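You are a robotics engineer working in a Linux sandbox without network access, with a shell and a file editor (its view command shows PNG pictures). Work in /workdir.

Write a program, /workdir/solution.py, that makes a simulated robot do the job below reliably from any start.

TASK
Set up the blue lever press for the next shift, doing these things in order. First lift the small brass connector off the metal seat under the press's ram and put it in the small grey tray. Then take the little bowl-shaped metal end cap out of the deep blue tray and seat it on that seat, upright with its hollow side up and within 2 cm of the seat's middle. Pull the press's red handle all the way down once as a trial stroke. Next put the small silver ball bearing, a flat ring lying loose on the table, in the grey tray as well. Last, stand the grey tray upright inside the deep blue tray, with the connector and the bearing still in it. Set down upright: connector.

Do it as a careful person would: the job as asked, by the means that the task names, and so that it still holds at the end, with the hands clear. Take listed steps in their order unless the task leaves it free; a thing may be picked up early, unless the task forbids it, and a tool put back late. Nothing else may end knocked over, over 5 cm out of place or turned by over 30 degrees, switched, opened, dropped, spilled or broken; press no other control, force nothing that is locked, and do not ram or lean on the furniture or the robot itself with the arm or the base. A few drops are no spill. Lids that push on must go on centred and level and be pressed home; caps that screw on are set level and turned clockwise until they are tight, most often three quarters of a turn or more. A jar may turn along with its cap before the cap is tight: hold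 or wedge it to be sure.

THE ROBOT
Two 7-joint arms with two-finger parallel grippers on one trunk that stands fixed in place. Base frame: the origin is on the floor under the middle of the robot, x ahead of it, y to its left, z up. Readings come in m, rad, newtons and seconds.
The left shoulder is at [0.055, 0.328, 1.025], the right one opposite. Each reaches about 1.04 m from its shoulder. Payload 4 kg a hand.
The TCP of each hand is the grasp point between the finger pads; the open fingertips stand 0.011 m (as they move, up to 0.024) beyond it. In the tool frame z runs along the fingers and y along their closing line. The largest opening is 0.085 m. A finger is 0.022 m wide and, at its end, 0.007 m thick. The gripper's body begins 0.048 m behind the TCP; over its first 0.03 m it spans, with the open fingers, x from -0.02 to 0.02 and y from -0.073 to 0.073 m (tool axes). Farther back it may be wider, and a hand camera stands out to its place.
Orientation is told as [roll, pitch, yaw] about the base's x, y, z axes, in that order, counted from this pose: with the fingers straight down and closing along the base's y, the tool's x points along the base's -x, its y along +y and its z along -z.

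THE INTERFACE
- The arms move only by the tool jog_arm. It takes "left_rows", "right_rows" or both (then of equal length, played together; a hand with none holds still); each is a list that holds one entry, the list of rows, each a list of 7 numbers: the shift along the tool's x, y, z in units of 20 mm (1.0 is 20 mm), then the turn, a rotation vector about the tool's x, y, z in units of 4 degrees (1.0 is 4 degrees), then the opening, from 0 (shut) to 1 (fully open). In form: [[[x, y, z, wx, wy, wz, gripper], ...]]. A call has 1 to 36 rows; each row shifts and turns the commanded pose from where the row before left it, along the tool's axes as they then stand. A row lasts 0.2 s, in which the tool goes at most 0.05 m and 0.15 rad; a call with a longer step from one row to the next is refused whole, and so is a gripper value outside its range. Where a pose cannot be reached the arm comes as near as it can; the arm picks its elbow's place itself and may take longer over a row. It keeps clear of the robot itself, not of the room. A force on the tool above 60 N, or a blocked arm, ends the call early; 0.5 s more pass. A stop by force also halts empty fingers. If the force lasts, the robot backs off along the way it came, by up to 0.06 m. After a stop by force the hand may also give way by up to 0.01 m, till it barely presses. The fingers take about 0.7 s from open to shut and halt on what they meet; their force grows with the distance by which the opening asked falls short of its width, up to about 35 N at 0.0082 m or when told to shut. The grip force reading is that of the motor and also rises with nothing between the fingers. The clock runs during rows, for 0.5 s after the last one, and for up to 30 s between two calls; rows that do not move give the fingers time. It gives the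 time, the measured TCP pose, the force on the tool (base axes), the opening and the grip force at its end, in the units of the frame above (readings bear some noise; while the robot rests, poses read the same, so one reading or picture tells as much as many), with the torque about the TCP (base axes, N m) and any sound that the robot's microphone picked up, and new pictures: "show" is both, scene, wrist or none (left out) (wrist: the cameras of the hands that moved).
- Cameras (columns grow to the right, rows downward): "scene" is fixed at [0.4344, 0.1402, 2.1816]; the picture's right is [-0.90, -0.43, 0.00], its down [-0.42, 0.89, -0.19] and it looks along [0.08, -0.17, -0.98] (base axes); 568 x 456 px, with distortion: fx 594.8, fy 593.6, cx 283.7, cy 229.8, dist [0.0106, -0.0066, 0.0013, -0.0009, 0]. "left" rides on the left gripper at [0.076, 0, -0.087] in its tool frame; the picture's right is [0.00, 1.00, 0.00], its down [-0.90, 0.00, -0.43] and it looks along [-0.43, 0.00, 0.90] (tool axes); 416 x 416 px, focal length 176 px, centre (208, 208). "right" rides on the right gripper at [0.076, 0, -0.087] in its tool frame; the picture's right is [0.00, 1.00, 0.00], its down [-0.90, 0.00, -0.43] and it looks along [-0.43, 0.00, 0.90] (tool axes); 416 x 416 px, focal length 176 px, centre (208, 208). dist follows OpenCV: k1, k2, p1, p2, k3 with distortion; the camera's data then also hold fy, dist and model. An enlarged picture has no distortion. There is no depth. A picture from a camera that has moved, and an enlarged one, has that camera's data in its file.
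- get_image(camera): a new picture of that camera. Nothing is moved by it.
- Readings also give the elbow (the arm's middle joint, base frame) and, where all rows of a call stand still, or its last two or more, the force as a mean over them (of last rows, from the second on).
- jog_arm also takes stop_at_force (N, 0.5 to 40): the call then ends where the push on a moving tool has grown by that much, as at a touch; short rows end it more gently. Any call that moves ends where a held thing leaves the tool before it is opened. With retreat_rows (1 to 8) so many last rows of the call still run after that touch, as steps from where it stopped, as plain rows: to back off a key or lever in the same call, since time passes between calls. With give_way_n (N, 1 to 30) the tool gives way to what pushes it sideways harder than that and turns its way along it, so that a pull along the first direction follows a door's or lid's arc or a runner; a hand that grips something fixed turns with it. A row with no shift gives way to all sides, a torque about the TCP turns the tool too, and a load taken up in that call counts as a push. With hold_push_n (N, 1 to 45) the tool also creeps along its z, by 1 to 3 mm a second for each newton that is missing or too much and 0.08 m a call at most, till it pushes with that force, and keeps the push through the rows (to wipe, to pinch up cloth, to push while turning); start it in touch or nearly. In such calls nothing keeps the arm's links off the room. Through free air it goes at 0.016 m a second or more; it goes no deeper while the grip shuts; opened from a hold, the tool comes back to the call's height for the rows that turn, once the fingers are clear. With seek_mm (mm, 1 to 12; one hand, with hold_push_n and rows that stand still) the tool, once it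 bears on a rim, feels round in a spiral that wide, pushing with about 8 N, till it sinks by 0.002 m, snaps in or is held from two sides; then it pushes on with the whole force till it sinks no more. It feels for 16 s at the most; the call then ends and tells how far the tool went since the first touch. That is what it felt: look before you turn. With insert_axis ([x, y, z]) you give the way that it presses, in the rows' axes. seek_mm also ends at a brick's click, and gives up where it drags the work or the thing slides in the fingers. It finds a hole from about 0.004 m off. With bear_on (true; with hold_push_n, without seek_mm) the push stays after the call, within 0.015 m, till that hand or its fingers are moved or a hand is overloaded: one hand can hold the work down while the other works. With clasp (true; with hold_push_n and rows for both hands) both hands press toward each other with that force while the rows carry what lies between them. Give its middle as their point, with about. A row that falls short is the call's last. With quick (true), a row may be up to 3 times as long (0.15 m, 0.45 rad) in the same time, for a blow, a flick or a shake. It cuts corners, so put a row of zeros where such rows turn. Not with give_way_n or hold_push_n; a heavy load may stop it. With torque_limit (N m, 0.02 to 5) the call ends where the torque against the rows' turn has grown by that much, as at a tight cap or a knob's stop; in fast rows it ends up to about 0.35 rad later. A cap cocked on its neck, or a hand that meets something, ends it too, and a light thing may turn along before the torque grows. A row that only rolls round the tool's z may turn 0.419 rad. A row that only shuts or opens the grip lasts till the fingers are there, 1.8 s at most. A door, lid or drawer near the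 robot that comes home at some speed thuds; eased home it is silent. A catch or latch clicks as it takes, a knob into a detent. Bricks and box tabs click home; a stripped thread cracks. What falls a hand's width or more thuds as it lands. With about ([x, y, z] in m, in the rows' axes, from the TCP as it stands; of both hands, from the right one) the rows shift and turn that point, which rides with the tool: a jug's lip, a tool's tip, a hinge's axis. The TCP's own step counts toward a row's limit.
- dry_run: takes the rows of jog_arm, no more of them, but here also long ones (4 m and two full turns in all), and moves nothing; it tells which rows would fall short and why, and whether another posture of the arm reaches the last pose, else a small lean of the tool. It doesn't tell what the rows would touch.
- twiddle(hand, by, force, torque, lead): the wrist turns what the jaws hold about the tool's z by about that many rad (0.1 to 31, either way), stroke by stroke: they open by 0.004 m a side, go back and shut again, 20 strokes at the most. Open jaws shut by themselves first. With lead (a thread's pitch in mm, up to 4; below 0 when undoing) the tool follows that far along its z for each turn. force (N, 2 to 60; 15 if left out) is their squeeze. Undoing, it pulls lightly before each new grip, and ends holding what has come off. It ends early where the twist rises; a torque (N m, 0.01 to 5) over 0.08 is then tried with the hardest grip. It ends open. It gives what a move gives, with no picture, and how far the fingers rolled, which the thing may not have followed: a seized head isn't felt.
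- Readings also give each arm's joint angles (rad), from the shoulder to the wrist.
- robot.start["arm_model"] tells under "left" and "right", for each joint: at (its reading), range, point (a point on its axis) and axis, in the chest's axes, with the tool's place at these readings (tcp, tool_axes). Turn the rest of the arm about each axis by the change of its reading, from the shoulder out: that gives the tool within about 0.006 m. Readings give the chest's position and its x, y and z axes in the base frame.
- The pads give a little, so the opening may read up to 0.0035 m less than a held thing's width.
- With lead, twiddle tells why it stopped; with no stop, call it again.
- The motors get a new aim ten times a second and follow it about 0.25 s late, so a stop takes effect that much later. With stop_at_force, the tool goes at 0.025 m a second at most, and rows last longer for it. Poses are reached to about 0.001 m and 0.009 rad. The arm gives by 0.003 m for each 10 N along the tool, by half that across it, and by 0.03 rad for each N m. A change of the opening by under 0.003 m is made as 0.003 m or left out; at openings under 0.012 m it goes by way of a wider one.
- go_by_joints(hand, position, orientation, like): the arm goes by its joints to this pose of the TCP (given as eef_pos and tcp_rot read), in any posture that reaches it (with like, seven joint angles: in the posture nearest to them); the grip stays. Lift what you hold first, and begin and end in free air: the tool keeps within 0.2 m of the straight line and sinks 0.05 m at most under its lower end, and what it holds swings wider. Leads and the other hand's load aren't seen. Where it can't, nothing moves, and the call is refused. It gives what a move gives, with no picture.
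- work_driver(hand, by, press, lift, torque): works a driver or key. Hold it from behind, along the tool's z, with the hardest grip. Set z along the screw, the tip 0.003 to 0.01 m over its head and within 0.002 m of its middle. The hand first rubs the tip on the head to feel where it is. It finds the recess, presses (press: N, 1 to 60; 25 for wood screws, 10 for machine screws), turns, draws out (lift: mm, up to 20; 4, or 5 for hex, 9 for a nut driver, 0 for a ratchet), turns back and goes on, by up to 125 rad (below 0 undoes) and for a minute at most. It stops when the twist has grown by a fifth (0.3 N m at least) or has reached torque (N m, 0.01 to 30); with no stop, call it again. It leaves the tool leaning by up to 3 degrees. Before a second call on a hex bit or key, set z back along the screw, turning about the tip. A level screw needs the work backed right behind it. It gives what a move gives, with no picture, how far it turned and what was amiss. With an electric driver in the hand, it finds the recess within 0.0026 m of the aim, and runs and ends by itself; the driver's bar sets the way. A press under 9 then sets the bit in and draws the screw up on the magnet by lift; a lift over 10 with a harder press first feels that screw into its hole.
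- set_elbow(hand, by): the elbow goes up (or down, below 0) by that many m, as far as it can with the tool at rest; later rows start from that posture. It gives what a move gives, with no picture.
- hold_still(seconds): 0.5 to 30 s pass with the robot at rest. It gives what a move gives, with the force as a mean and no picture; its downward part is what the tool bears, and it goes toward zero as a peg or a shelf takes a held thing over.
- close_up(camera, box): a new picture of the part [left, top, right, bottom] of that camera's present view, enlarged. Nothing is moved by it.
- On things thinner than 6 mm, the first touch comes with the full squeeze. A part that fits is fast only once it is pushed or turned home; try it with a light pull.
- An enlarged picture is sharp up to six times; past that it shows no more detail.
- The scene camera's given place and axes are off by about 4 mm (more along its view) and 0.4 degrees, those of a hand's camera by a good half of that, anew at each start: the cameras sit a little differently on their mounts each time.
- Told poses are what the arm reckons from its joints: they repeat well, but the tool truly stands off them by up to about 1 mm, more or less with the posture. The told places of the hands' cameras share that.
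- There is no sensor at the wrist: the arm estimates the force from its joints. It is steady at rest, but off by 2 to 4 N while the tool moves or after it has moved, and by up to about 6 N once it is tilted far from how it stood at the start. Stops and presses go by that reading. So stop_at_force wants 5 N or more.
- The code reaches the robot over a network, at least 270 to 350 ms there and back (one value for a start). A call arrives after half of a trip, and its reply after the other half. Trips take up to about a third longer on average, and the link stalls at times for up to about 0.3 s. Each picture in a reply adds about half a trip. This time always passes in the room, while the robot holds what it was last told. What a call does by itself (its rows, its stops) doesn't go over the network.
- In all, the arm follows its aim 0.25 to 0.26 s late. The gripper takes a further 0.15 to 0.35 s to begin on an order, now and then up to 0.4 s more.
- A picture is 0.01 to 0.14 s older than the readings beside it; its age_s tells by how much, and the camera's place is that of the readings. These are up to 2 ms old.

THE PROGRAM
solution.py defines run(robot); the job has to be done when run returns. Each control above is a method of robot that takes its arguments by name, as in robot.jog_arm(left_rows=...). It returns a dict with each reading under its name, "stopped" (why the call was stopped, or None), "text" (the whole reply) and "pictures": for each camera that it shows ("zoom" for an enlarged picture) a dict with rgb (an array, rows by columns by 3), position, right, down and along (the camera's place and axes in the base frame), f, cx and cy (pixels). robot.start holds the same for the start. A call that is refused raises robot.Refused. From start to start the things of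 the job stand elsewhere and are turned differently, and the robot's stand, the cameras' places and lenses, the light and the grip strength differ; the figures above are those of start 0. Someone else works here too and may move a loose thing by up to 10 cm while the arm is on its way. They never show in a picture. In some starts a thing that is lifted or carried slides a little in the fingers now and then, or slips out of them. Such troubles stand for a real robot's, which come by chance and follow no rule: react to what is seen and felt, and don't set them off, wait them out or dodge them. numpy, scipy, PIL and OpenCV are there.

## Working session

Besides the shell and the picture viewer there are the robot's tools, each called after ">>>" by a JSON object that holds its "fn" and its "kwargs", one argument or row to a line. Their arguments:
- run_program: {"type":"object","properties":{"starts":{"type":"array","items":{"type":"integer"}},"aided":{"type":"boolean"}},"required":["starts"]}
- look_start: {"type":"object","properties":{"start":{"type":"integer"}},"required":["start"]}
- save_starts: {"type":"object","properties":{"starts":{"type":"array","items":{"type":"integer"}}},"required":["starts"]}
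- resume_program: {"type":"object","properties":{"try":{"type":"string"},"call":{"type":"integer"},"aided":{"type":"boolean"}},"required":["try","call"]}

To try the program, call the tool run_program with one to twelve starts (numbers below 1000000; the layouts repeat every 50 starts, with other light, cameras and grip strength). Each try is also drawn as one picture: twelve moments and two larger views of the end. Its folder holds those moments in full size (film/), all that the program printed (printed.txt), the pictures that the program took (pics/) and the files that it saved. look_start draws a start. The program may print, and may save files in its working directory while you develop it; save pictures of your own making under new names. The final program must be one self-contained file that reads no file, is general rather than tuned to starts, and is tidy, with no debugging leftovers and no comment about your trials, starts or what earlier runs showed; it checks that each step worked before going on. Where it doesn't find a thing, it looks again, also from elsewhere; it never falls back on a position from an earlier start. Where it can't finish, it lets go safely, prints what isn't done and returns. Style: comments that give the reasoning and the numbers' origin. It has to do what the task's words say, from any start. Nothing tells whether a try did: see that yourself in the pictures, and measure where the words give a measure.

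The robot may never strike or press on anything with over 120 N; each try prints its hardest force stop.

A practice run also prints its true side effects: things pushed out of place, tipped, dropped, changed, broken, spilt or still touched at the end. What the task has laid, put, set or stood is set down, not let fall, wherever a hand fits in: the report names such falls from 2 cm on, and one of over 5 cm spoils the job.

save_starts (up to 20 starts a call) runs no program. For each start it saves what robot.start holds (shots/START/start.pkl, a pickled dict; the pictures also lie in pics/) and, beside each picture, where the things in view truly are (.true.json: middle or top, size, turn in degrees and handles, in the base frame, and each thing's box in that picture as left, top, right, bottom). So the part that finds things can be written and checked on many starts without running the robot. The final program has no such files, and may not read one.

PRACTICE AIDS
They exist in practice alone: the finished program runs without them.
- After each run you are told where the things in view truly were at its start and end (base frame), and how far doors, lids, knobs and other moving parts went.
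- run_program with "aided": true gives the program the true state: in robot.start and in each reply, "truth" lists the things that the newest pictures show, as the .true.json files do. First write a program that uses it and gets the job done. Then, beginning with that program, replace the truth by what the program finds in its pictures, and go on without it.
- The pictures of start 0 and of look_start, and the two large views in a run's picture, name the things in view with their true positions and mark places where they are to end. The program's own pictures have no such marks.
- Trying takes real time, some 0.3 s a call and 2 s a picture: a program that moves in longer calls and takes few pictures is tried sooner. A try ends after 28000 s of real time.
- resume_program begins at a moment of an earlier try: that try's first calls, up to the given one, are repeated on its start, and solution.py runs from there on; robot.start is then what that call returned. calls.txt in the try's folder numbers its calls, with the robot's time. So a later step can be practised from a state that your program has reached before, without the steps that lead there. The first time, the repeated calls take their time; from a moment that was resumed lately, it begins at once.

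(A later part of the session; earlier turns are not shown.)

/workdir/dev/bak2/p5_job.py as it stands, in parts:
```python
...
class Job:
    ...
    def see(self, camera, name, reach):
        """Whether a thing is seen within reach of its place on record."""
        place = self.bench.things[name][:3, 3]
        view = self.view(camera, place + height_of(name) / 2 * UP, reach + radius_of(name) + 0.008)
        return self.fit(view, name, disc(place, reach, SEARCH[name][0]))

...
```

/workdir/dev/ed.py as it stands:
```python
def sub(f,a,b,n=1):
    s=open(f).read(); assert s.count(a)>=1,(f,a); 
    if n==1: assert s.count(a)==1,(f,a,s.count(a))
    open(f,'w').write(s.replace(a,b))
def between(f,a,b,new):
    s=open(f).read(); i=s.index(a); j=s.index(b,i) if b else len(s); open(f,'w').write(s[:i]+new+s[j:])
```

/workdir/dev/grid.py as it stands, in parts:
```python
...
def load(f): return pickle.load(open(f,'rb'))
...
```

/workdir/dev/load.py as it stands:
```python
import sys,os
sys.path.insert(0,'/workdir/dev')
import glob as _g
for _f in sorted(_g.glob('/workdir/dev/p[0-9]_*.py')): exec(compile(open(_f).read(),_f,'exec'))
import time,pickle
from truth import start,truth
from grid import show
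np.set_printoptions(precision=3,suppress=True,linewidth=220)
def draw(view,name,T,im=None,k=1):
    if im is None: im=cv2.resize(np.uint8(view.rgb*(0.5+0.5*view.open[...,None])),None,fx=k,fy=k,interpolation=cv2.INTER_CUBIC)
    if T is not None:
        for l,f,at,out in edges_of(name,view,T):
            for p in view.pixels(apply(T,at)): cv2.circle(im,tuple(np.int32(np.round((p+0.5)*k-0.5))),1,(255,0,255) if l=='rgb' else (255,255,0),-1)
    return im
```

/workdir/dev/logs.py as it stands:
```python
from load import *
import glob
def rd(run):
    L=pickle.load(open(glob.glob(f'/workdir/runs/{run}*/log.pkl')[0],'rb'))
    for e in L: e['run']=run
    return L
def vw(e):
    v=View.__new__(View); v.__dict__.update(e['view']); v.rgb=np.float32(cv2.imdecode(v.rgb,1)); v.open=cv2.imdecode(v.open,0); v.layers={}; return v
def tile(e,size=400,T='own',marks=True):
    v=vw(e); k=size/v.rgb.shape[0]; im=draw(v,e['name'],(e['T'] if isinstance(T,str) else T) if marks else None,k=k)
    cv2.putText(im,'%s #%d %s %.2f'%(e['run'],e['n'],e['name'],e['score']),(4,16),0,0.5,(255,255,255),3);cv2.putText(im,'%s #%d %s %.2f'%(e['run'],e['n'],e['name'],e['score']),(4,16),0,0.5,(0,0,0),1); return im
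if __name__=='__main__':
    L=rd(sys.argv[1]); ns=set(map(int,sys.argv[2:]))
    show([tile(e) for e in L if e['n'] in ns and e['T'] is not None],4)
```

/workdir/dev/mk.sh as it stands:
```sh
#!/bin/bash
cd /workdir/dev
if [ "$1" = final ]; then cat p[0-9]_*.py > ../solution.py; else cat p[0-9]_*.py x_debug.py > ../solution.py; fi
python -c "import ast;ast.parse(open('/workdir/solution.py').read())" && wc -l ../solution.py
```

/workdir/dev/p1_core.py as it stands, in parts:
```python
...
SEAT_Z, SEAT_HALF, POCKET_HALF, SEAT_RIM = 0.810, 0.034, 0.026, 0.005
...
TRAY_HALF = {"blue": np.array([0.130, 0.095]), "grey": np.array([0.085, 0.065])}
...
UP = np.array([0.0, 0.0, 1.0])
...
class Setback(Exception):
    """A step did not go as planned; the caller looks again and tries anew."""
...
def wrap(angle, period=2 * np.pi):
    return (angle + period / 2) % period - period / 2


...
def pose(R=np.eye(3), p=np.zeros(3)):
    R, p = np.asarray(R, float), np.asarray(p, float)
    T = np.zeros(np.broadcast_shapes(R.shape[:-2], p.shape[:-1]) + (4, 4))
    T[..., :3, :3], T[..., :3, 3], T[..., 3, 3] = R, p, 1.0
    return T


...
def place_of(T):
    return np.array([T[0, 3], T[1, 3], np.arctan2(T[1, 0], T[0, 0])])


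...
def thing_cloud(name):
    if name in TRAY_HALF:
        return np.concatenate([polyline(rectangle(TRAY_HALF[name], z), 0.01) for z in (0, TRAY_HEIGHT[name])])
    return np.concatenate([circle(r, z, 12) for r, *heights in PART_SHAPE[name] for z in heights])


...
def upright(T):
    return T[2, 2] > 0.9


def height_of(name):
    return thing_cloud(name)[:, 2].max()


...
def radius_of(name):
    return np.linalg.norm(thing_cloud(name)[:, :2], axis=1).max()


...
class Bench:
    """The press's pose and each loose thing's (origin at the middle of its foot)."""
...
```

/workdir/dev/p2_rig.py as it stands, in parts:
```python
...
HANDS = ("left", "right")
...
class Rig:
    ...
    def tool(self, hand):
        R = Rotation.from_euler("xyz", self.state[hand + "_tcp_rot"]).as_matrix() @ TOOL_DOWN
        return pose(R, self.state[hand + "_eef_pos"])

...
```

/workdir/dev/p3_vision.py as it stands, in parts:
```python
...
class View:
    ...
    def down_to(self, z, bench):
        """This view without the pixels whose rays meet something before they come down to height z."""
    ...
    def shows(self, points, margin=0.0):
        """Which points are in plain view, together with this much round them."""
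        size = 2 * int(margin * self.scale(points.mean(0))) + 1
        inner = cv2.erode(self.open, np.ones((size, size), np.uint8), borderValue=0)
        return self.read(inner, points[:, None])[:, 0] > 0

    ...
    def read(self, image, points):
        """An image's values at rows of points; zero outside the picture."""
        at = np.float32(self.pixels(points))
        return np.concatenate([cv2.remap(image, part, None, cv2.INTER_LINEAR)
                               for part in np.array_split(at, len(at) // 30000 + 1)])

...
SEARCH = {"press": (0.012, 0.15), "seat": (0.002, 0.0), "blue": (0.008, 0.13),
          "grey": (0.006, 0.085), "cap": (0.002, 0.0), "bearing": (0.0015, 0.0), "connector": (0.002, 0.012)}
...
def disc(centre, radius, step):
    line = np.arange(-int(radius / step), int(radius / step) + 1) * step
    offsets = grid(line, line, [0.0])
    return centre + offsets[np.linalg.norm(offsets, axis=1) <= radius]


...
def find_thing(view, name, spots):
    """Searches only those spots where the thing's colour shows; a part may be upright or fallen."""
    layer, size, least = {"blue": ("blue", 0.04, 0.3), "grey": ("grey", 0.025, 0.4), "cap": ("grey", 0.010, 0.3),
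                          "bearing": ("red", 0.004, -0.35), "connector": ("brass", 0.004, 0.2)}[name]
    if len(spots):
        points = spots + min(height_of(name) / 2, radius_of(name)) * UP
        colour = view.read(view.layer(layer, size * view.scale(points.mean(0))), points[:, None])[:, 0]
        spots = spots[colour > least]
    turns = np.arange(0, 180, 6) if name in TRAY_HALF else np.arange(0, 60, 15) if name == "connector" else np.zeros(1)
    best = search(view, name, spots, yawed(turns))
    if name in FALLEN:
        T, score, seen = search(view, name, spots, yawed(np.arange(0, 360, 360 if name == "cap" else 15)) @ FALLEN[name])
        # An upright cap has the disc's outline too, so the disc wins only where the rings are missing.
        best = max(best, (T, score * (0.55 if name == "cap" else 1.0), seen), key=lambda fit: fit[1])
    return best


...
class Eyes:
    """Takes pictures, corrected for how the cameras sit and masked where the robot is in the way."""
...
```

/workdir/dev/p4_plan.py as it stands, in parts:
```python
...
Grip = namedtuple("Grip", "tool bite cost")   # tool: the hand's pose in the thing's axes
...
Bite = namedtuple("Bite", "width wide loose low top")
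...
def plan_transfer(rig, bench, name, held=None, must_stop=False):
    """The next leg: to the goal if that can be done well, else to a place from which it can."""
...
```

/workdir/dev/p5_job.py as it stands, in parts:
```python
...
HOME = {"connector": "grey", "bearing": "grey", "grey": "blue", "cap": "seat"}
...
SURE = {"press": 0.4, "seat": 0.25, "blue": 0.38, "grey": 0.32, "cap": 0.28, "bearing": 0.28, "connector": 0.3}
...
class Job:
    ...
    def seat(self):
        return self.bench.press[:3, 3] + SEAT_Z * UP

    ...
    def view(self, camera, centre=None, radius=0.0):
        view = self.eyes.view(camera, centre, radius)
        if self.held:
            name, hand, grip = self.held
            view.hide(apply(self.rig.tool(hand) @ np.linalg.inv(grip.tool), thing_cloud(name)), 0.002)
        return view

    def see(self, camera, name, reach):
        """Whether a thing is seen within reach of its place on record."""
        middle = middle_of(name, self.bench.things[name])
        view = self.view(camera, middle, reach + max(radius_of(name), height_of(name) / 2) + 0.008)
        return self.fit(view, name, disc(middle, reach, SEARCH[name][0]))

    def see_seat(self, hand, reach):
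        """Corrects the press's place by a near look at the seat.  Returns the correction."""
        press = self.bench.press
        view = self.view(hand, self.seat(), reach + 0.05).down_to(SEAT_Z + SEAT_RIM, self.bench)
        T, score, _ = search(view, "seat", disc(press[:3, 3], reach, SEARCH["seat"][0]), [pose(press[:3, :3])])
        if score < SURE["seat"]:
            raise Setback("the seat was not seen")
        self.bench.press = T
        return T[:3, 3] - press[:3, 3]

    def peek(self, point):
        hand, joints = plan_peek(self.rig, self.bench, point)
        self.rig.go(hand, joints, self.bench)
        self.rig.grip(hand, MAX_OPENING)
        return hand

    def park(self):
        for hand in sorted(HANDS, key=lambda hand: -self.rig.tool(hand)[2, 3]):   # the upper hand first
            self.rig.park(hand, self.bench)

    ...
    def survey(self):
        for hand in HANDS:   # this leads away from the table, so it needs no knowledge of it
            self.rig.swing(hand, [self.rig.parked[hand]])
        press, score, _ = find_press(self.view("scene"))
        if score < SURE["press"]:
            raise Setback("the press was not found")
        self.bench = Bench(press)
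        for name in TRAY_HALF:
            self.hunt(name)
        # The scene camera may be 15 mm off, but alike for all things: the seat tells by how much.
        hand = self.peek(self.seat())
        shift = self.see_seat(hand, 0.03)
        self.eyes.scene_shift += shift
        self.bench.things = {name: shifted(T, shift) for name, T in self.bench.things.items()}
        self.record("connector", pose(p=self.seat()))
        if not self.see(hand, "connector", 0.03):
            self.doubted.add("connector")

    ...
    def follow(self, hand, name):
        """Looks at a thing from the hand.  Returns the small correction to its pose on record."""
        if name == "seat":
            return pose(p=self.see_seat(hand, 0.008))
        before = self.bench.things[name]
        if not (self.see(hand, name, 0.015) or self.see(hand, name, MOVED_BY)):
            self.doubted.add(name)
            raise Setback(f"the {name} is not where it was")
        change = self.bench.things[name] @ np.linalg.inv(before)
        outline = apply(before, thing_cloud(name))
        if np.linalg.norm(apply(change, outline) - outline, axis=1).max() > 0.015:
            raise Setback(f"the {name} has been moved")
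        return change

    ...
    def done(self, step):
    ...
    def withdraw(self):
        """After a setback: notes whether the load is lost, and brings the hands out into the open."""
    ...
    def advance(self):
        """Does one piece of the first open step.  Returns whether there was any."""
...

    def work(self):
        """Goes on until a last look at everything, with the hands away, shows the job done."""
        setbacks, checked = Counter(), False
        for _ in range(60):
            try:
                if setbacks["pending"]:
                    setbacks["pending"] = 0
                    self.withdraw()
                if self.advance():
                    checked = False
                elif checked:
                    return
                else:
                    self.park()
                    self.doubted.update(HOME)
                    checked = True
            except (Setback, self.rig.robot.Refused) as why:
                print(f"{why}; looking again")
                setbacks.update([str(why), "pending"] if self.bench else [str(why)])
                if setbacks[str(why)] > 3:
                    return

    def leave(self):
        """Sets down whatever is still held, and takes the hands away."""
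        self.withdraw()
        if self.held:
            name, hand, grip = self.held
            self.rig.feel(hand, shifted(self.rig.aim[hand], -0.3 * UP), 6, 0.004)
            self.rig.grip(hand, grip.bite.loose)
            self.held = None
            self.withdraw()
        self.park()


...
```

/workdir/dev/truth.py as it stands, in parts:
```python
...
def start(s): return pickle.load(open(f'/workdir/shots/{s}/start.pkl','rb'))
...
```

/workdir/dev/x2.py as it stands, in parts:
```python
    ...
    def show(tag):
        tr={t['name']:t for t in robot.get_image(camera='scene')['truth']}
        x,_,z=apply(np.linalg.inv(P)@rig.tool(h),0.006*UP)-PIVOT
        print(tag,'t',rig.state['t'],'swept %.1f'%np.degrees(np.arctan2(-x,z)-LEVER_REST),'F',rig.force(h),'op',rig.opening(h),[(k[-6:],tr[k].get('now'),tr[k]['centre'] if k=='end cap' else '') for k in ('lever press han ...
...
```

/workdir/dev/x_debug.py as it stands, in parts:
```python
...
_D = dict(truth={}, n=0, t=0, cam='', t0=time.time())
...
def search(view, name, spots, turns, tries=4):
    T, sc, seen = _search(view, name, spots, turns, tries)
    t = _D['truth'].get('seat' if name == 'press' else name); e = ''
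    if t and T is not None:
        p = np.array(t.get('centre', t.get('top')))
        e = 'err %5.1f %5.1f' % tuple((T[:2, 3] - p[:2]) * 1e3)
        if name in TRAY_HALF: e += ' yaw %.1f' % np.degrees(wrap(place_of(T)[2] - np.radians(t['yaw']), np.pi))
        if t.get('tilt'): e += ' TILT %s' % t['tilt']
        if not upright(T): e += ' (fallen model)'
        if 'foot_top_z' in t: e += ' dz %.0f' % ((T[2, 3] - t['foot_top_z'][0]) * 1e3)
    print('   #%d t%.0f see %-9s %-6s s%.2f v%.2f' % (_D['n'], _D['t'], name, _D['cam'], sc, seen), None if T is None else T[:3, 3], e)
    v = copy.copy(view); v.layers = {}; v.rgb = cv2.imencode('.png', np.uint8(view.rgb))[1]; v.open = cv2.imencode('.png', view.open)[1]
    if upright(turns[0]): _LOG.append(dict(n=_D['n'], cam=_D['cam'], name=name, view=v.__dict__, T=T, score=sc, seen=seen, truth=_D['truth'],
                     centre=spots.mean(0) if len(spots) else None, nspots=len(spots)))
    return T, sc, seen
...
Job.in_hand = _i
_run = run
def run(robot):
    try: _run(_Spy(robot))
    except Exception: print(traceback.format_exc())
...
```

```bash
cd /workdir/dev; cut -c1-190 ../runs/017_start0/printed.txt | head -120
```

```text
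mount {'left': array([0.0025, 0.0017, 0.0007]), 'right': array([ 0.001 , -0.0025,  0.0015])}
   #7 t11 see press     scene  s0.66 v1.00 [ 0.8899 -0.0217  0.    ] err   9.9  -1.7
#7 t11 [17s] hunt blue
   #8 t11 see blue      scene  s0.71 v1.00 [ 0.4956 -0.2483  0.75  ] 
   #8 t11 see blue      scene  s0.00 v0.00 None 
#8 t11 [22s] hunt grey
   #9 t11 see grey      scene  s0.62 v1.00 [0.6264 0.2233 0.75  ] err   9.4  -3.7 yaw 0.2 dz 0
   #9 t11 see grey      scene  s0.08 v0.82 [ 0.857 -0.013  0.81 ] err 240.0 -240.0 yaw -18.0 dz 60
#9 t11 [40s] peek [ 0.8899 -0.0217  0.81  ]
   #14 t37 see seat      rightz s0.55 v1.00 [ 0.8821 -0.0192  0.    ] err   2.1   0.8
   #15 t37 see connector rightz s0.52 v1.00 [ 0.8904 -0.0166  0.81  ] err   2.4   0.4 dz 0
   #15 t37 see connector rightz s0.23 v1.00 [ 0.8813 -0.0166  0.8225] err  -6.7   0.4 (fallen model) dz 12
#15 t37 [71s] find cap
#15 t37 [71s] hunt cap
   #20 t50 see cap       scenez s0.64 v1.00 [ 0.5166 -0.2448  0.757 ] err   3.6  -0.8 dz 0
   #20 t50 see cap       scenez s0.58 v1.00 [ 0.5165 -0.2436  0.773 ] err   3.5   0.4 (fallen model) dz 16
#20 t50 [88s] find bearing
#20 t50 [88s] hunt bearing
   #22 t50 see bearing   scenez s0.73 v1.00 [0.5522 0.0984 0.75  ] err   2.2  -1.6 dz 0
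   #22 t50 see bearing   scenez s0.15 v0.52 [ 0.904  -0.0564  0.79  ] err 354.0 -156.4 dz 40
#22 t50 [94s] take connector left lean 60u cost 2.7 final True
   #35 t78 see connector leftz  s0.53 v1.00 [ 0.8887 -0.0188  0.81  ] err   0.7  -1.8 dz 0
   #35 t78 see connector leftz  s0.24 v1.00 [ 0.88   -0.0135  0.8225] err  -8.0   3.5 (fallen model) dz 12
   #38 t84 see connector leftz  s0.56 v1.00 [ 0.8887 -0.0184  0.81  ] err   0.7  -1.4 dz 0
   #38 t84 see connector leftz  s0.21 v0.80 [ 0.8891 -0.0283  0.8225] err   1.1 -11.3 (fallen model) dz 12
   #40 t88 jog_arm left [0.8828, -0.0151, 0.844] F [-0.5, -1.1, -0.7] op 0.0323 
   #41 shut: 0.0112 [ 0.3 -1.7 -0.9]
#42 t91 [144s] put connector left lean 60u cost 2.7 final True
   #45 t97 see grey      leftz  s0.51 v0.32 [0.618  0.2273 0.75  ] err   1.0   0.3 yaw -0.3 dz 0
   #47 t103 jog_arm left [0.6232, 0.2124, 0.8007] F [0.1, -2.0, 0.5] op 0.0112 
   #48 t106 jog_arm left [0.6231, 0.2125, 0.7909] F [0.6, -2.4, 0.6] op 0.0112 stopped in row 9 (left hand): the force on the tool changed by as much as was asked; the commanded pose now lie
   #52 t112 see connector leftz  s0.39 v1.00 [0.6249 0.2069 0.757 ] err   1.9  -0.1 dz 0
   #52 t112 see connector leftz  s0.17 v1.00 [0.6314 0.2112 0.7695] err   8.4   4.2 (fallen model) dz 12
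#52 t112 [185s] take cap right lean 10u cost 4.0 final False
   #63 t145 see cap       rightz s0.65 v1.00 [ 0.5154 -0.2421  0.757 ] err   2.4   1.9 dz 0
   #63 t145 see cap       rightz s0.38 v1.00 [ 0.5157 -0.242   0.773 ] err   2.7   2.0 (fallen model) dz 16
   #66 t151 see cap       rightz s0.63 v1.00 [ 0.5146 -0.242   0.757 ] err   1.6   2.0 dz 0
   #66 t151 see cap       rightz s0.33 v1.00 [ 0.5151 -0.2417  0.773 ] err   2.1   2.3 (fallen model) dz 16
   #68 t156 jog_arm right [0.5127, -0.2425, 0.7883] F [0.1, 1.8, 0.2] op 0.0561 
   #69 shut: 0.0373 [0.2 1.4 2.5]
#70 t160 [252s] put cap right lean 10u cost 4.0 final False
   #75 t173 jog_arm right [0.6109, -0.0123, 0.7913] F [1.7, 1.0, 0.2] op 0.0373 
   #76 t176 jog_arm right [0.6111, -0.0123, 0.7825] F [0.7, 2.9, 2.4] op 0.0373 stopped in row 9 (right hand): the force on the tool changed by as much as was asked; the commanded pose now l
   #80 t182 see cap       rightz s0.60 v1.00 [ 0.6123 -0.0098  0.75  ] err   1.3   2.2 dz 0
   #80 t182 see cap       rightz s0.45 v1.00 [ 0.613  -0.0088  0.766 ] err   2.0   3.2 (fallen model) dz 16
#80 t182 [302s] take cap right lean 55u cost 1.0 final True
   #89 t198 see cap       rightz s0.66 v1.00 [ 0.6121 -0.0113  0.75  ] err   1.1   0.7 dz 0
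   #89 t198 see cap       rightz s0.37 v1.00 [ 0.6118 -0.0114  0.766 ] err   0.8   0.6 (fallen model) dz 16
   #92 t204 see cap       rightz s0.67 v1.00 [ 0.6122 -0.0109  0.75  ] err   1.2   1.1 dz 0
   #92 t204 see cap       rightz s0.34 v1.00 [ 0.6118 -0.0112  0.766 ] err   0.8   0.8 (fallen model) dz 16
   #94 t210 jog_arm right [0.6018, -0.0125, 0.7797] F [1.7, 2.4, 2.1] op 0.0564 
   #95 shut: 0.0370 [0.  2.9 3.4]
#96 t214 [371s] put cap right lean 55u cost 1.0 final True
   #99 t219 see seat      rightz s0.49 v0.40 [ 0.8809 -0.0187  0.    ] err   0.9   1.3
   #100 t219 see cap       rightz s0.51 v0.83 [ 0.856  -0.0228  0.8375] err   0.0   1.2 TILT 1 dz 3
   in hand: slid [-0.2413  0.589  -0.9993] err [0.2623 1.2117 2.4611] tilt 1
   #102 t226 jog_arm right [0.8706, -0.021, 0.8508] F [1.2, 3.3, 2.2] op 0.037 
   #103 t228 jog_arm right [0.8709, -0.021, 0.8425] F [0.4, 1.9, 5.8] op 0.037 
   #107 t235 see seat      rightz s0.61 v0.83 [ 0.8821 -0.019   0.    ] err   2.1   1.0
   #108 t235 see cap       rightz s0.46 v1.00 [ 0.8817 -0.0182  0.81  ] err   1.7   0.8 dz 0
   #108 t235 see cap       rightz s0.38 v1.00 [ 0.8797 -0.0188  0.826 ] err  -0.3   0.2 (fallen model) dz 16
#108 t235 [418s] stroke 
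   #129 t284 see seat      leftz  s0.56 v0.68 [ 0.8793 -0.0209  0.    ] err  -0.7  -0.9
   #130 t284 see cap       leftz  s0.46 v1.00 [ 0.8793 -0.0209  0.81  ] err  -0.7  -1.9 dz 0
   #130 t284 see cap       leftz  s0.32 v1.00 [ 0.8771 -0.0197  0.826 ] err  -2.9  -0.7 (fallen model) dz 16
   #141 shut: 0.0277 [-0.6  2.4  3.6]
   #143 t326 jog_arm right [0.6474, -0.0648, 1.0979] F [-2.3, 0.1, 7.3] op 0.0271 heard: thud stopped in row 27 (right hand): the force on the tool changed by as much as was asked; the comma
   #145 t331 jog_arm left [0.8666, -0.0102, 0.8474] F [-0.6, -0.2, -1.2] op 0.0287 
#158 t368 [599s] find cap
#158 t368 [599s] peek [ 0.8793 -0.0209  0.81  ]
   #161 t372 see seat      leftz  s0.51 v0.87 [ 0.8795 -0.0212  0.    ] err  -0.5  -1.2
   #162 t372 see cap       leftz  s0.44 v1.00 [ 0.8795 -0.0223  0.81  ] err  -0.5  -2.3 dz 0
   #162 t372 see cap       leftz  s0.42 v1.00 [ 0.8774 -0.0205  0.826 ] err  -2.6  -0.5 (fallen model) dz 16
#162 t372 [609s] take bearing left lean 10u cost 0.4 final True
   #172 t396 see bearing   leftz  s0.73 v1.00 [0.5516 0.0997 0.75  ] err   1.6  -0.3 dz 0
   #175 t401 see bearing   leftz  s0.75 v1.00 [0.5512 0.0999 0.75  ] err   1.2  -0.1 dz 0
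   #177 t405 jog_arm left [0.5517, 0.0982, 0.7773] F [-0.9, -1.4, 0.8] op 0.0422 
   #178 shut: 0.0215 [-0.8 -1.3  0.9]
#179 t409 [651s] put bearing left lean 10u cost 0.4 final True
   #182 t413 see grey      leftz  s0.67 v0.67 [0.6175 0.2275 0.75  ] err   0.5   0.5 yaw -0.3 dz 0
   #184 t419 jog_arm left [0.6126, 0.2465, 0.794] F [-0.4, -1.0, 1.5] op 0.0215 
   #185 t422 jog_arm left [0.6121, 0.246, 0.7844] F [-1.5, -1.4, 2.5] op 0.0215 stopped in row 9 (left hand): the force on the tool changed by as much as was asked; the commanded pose now li
   #189 t428 see bearing   leftz  s0.67 v1.00 [0.6124 0.2474 0.757 ] err   1.4   0.4 dz 0
#189 t428 [683s] take grey left lean 10u cost 2.9 final True
   #193 t432 see grey      leftz  s0.70 v0.91 [0.6177 0.227  0.75  ] err   0.7  -0.0 yaw -0.0 dz 0
   #196 t438 see grey      leftz  s0.64 v0.83 [0.6177 0.2271 0.75  ] err   0.7   0.1 yaw -0.2 dz 0
   #198 t442 jog_arm left [0.545, 0.2024, 0.808] F [-1.7, -0.2, 1.3] op 0.0363 
   #199 shut: 0.0172 [-2.4 -0.5  1.2]
#200 t445 [705s] put grey left lean 10u cost 2.9 final True
   #204 t455 see blue      leftz  s0.00 v0.00 None 
   #205 t455 see blue      left   s0.37 v0.49 [ 0.4828 -0.2041  0.75  ] err  -2.2  39.9 yaw -0.2 dz 0
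the blue is not where it was; looking again
#205 t455 [729s] withdraw 
Traceback (most recent call last):
  File "solution.py", line 1907, in run
    try: _run(_Spy(robot))
         ~~~~^^^^^^^^^^^^^
  File "solution.py", line 1827, in run
    job.work()
    ~~~~~~~~^^
  File "solution.py", line 1799, in work
    if self.advance():
       ~~~~~~~~~~~~^^
  File "solution.py", line 1781, in advance
    name, leg = self.next_leg(steps[0])
                ~~~~~~~~~~~~~^^^^^^^^^^
  File "solution.py", line 1751, in next_leg
    return name, plan_transfer(rig, bench, name, self.held[1:], name == "grey" and step != "grey")
                 ~~~~~~~~~~~~~^^^^^^^^^^^^^^^^^^^^^^^^^^^^^^^^^^^^^^^^^^^^^^^^^^^^^^^^^^^^^^^^^^^^
  File "solution.py", line 1227, in plan_transfer
    best = None if must_stop else plan_leg(rig, bench, name, *goals, held)
                                  ~~~~~~~~^^^^^^^^^^^^^^^^^^^^^^^^^^^^^^^^
  File "solution.py", line 1180, in plan_leg
    lift = way_out(clear, take, width, load, CARRY_ROOM, 0.01 if held else LOOK_GAP)
  File "solution.py", line 1084, in way_out
    return [poses[0], poses[free[0]]] if len(free) and gaps[:free[0]].min() >= TIGHT_ROOM else None
                                                       ~~~~~~~~~~~~~~~~~~^^
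ValueError: zero-size array to reduction operation minimum which has no identity
```

```bash
cd /workdir/dev; cat > t_v.py <<'EOF'
from logs import *
ims=[]
for run in ('017_start0','017_start1','017_start3'):
    L=[e for e in rd(run) if e['name']=='blue'][-2:]
    ims+=[tile(e,500) for e in L]
show(ims,4)
EOF
python t_v.py
```

```text
(no output)
```

View /workdir/m.png

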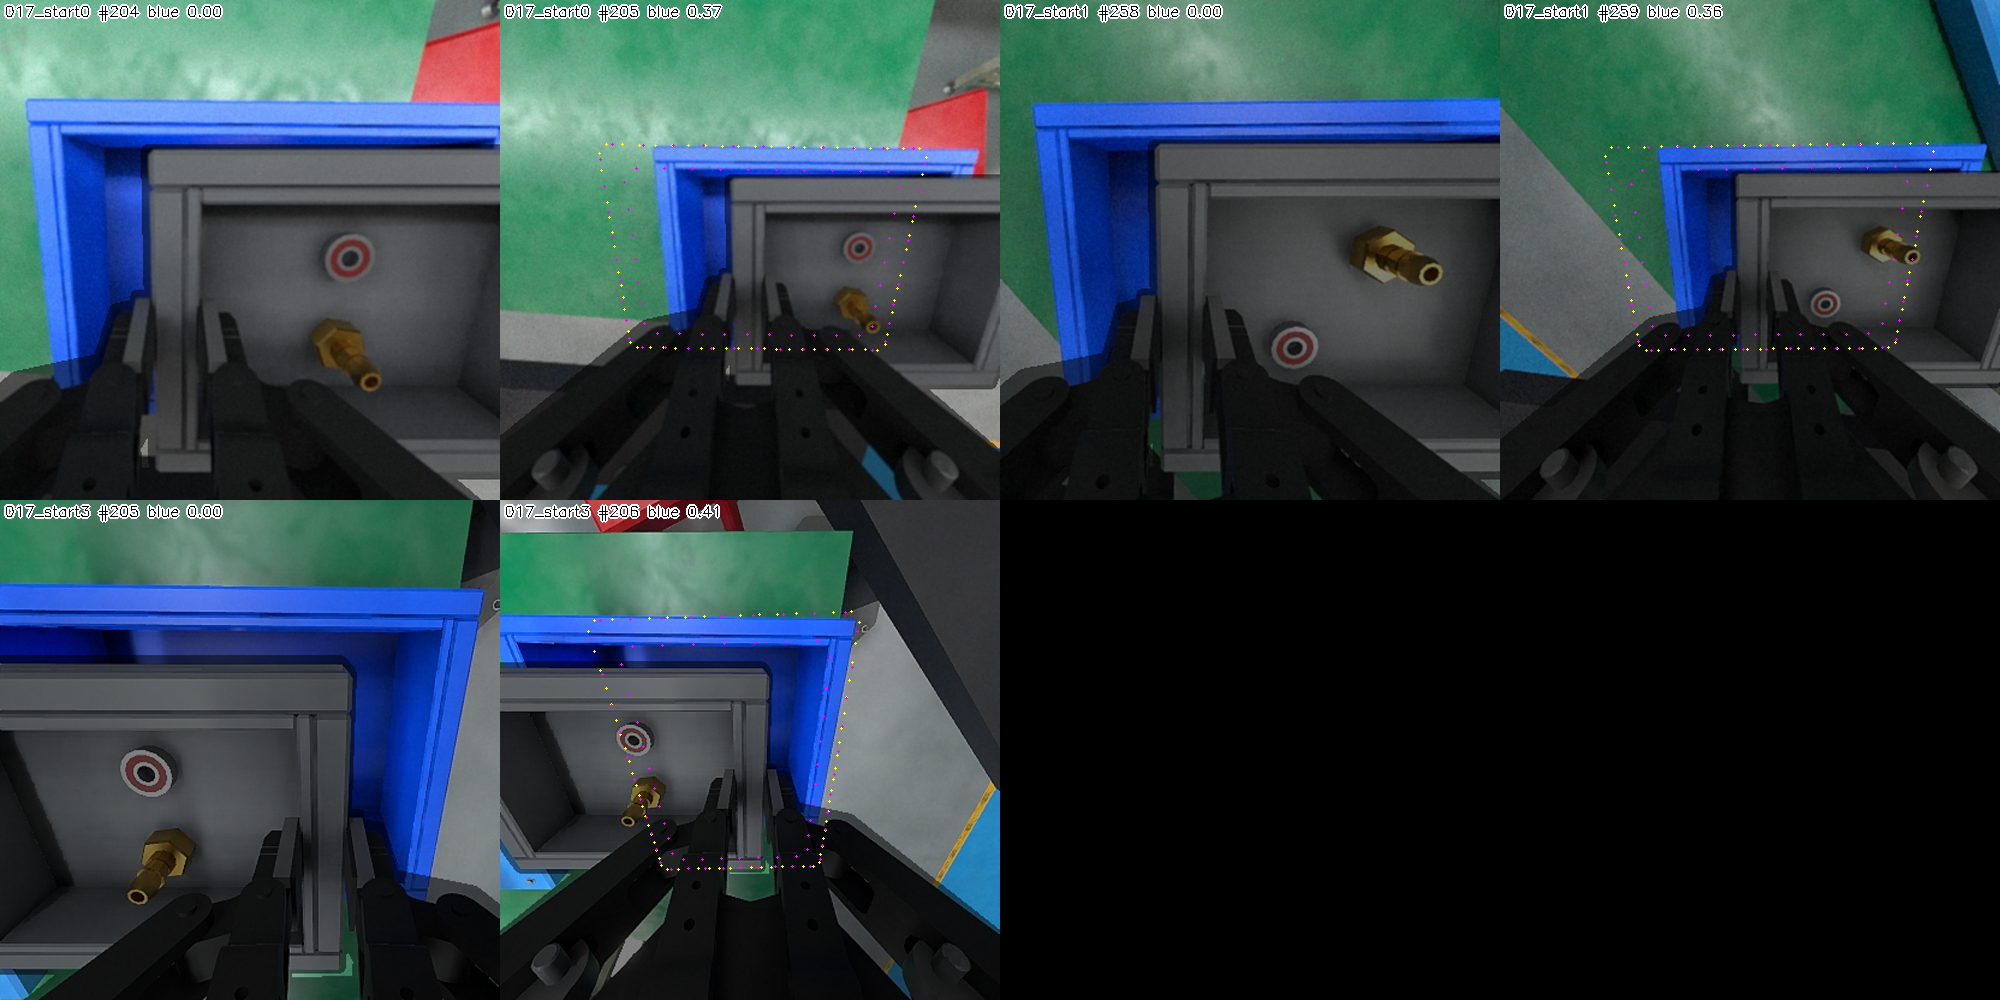

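```bash
cd /workdir/dev; python - <<'EOF'
from ed import *
sub('p4_plan.py','gaps[:free[0]].min()','gaps[:free[0] + 1].min()')
sub('p3_vision.py','''        spots = spots[colour > least]
''','''        # A tray may be known by its rim while its middle is hidden.
        spots = spots[(colour > least) | (name in TRAY_HALF) & ~view.shows(points, size)]
''')
sub('p1_core.py','''    return np.linalg.norm(thing_cloud(name)[:, :2], axis=1).max()
''','''    return np.linalg.norm(thing_cloud(name) - height_of(name) / 2 * UP, axis=1).max()
''')
sub('p5_job.py','reach + max(radius_of(name), height_of(name) / 2) + 0.008','reach + radius_of(name) + 0.008')
sub('p3_vision.py','min(height_of(name) / 2, radius_of(name)) * UP','(0.010 if name == "connector" else height_of(name) / 2) * UP')
EOF
grep -n radius_of p*.py; cat > t_v.py <<'EOF'
from logs import *
ims=[]
for run in ('017_start0','017_start1','017_start3'):
    for e in [e for e in rd(run) if e['name']=='blue'][-2:]:
        t=e['truth']['blue']; v=vw(e)
        for reach in (0.015,0.12):
            t0=time.time(); T,sc,seen=find_thing(v,'blue',disc(np.array([*t['centre'][:2],.75])+[.003,-.002,0],reach,0.008))
            print(run,e['n'],reach,'%.2f %.2f'%(sc,seen),(T[:2,3]-t['centre'][:2])*1e3,np.degrees(wrap(place_of(T)[2]-np.radians(t['yaw']),np.pi)),time.time()-t0)
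EOF
python t_v.py
```

```text
p1_core.py:317:def radius_of(name):
p5_job.py:69:        view = self.view(camera, middle, reach + radius_of(name) + 0.008)
p5_job.py:186:        view = self.eyes.view(hand, guess[:3, 3], radius_of(name) + 0.012)
017_start0 204 0.015 0.72 0.44 [ 0.7 -2.5] 0.016684555316378274 0.30892276763916016
017_start0 204 0.12 0.72 0.44 [ 0.7 -2.5] 0.016684555316378274 1.253265380859375
017_start0 205 0.015 0.74 0.47 [ 0.733 -2.48 ] 0.007888086925495186 0.2312016487121582
017_start0 205 0.12 0.74 0.47 [ 0.733 -2.48 ] 0.007888086925495186 1.0617763996124268
017_start1 258 0.015 0.72 0.44 [ 2.3 -0.3] 0.3252002911560487 0.2971642017364502
017_start1 258 0.12 0.72 0.44 [ 2.3 -0. ] 0.41334764425310827 1.1689598560333252
017_start1 259 0.015 0.75 0.45 [ 2.231 -0.   ] 0.672919055708076 0.2244424819946289
017_start1 259 0.12 0.75 0.45 [ 2.231 -0.   ] 0.672919055708076 1.102356195449829
017_start3 205 0.015 0.74 0.44 [-1.  0.] -0.06075823186492079 0.3475024700164795
017_start3 205 0.12 0.74 0.44 [-1.  0.] -0.06075823186492079 1.1783926486968994
017_start3 206 0.015 0.76 0.47 [-0.5  0.5] -0.016684555316390997 0.29285502433776855
017_start3 206 0.12 0.76 0.47 [-0.5  0.5] 0.033369110632731104 1.1042003631591797
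```

```bash
cd /workdir/dev; python - <<'EOF'
from ed import *
f='p5_job.py'
between(f,'    def see_seat(','    def peek(','''    def see_seat(self, hand, reach):
        """Whether a near look shows the seat; the press's place is then corrected by it."""
        press = self.bench.press
        view = self.view(hand, self.seat(), reach + 0.05).down_to(SEAT_Z + SEAT_RIM, self.bench)
        T, score, _ = search(view, "seat", disc(press[:3, 3], reach, SEARCH["seat"][0]), [pose(press[:3, :3])])
        if score >= SURE["seat"]:
            self.bench.press = T
        return score >= SURE["seat"]

''')
sub(f,'''        shift = self.see_seat(hand, 0.03)
''','''        if not self.see_seat(hand, 0.03):
            raise Setback("the seat was not seen")
        shift = self.bench.press[:3, 3] - press[:3, 3]
''')
sub(f,'''        if name == "seat":
            return pose(p=self.see_seat(hand, 0.008))
''','''        if name == "seat":   # it is fixed, so if it is hidden now the last look still holds
            before = self.seat()
            self.see_seat(hand, 0.008)
            return pose(p=self.seat() - before)
''')
sub(f,'''        if self.held:
            name = self.held[0]
            return name, plan_transfer(rig, bench, name, self.held[1:], name == "grey" and step != "grey")
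''','''        if self.held:   # it is set down on the table if it is not its turn, or its place has to be searched for
            name = self.held[0]
            return name, plan_transfer(rig, bench, name, self.held[1:], name != step or HOME[name] in self.doubted)
''')
between(f,'    def work(self):','    def leave(','''    def work(self):
        """Goes on until a last look at everything, with the hands away, shows the job done."""
        setbacks, upset, checked = Counter(), False, False
        for _ in range(60):
            try:
                if upset:
                    upset = False
                    self.withdraw()
                if self.advance():
                    checked = False
                elif checked:
                    return
                else:
                    self.park()
                    self.doubted.update(HOME)
                    checked = True
            except (Setback, self.rig.robot.Refused) as why:
                print(f"{why}; looking again")
                upset = self.bench is not None
                setbacks[str(why)] += 1
                if setbacks[str(why)] > 3:
                    return

''')
sub('x_debug.py','''_run = run
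def run(robot):
''','''import os
_adv = Job.advance
def _a(self):
    st = {k: v for k, v in vars(self).items() if k not in ('rig', 'eyes', 'bench', 'held')}
    st['_bench'] = self.bench and dict(vars(self.bench)); st['_held'] = self.held and (self.held[0], self.held[1], (self.held[2].tool, tuple(self.held[2].bite), self.held[2].cost))
    st['_rig'] = dict(asked=self.rig.asked, aim=self.rig.aim); st['_eyes'] = dict(mount=self.eyes.mount, scene_shift=self.eyes.scene_shift)
    pickle.dump(st, open('state_%03d.pkl' % _D['n'], 'wb'))
    return _adv(self)
Job.advance = _a
_jinit = Job.__init__
def _j(self, robot):
    if 'arm_model' in robot.start and robot.start['t'] < 1:
        pickle.dump({k: v for k, v in robot.start.items() if k != 'truth'}, open('first.pkl', 'wb'))
        return _jinit(self, robot)
    run_dir, n = open('/workdir/dev/resume.txt').read().split()[:2]
    now = robot.start; robot.start = pickle.load(open('/workdir/runs/%s/first.pkl' % run_dir, 'rb'))
    pickle.dump(robot.start, open('first.pkl', 'wb'))
    st = pickle.load(open('/workdir/runs/%s/state_%03d.pkl' % (run_dir, int(n)), 'rb')); _D['n'] = int(n)
    self.rig = Rig(robot); self.eyes = Eyes.__new__(Eyes); self.eyes.rig = self.rig
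    self.eyes.first = {c: View(p) for c, p in robot.start['pictures'].items()}; self.eyes.first_tool = {h: self.rig.tool(h) for h in HANDS}
    vars(self.eyes).update(st.pop('_eyes')); vars(self.rig).update(st.pop('_rig'))
    self.rig.state = robot.hold_still(seconds=0.5)
    self.bench = Bench(None); vars(self.bench).update(st.pop('_bench')); h = st.pop('_held')
    self.held = h and (h[0], h[1], Grip(h[2][0], Bite(*h[2][1]), h[2][2])); vars(self).update(st)
    if os.path.exists('/workdir/dev/hook.py'): exec(open('/workdir/dev/hook.py').read(), globals(), {'job': self})
Job.__init__ = _j
_run = run
def run(robot):
''')
sub('x_debug.py',"    print('   #%d t%.0f see %-9s","    if T is not None and (upright(T) or sc * (0.55 if name == 'cap' else 1) > 0.26): print('   #%d t%.0f see %-9s")
EOF
./mk.sh
```

```text
1941 ../solution.py
```

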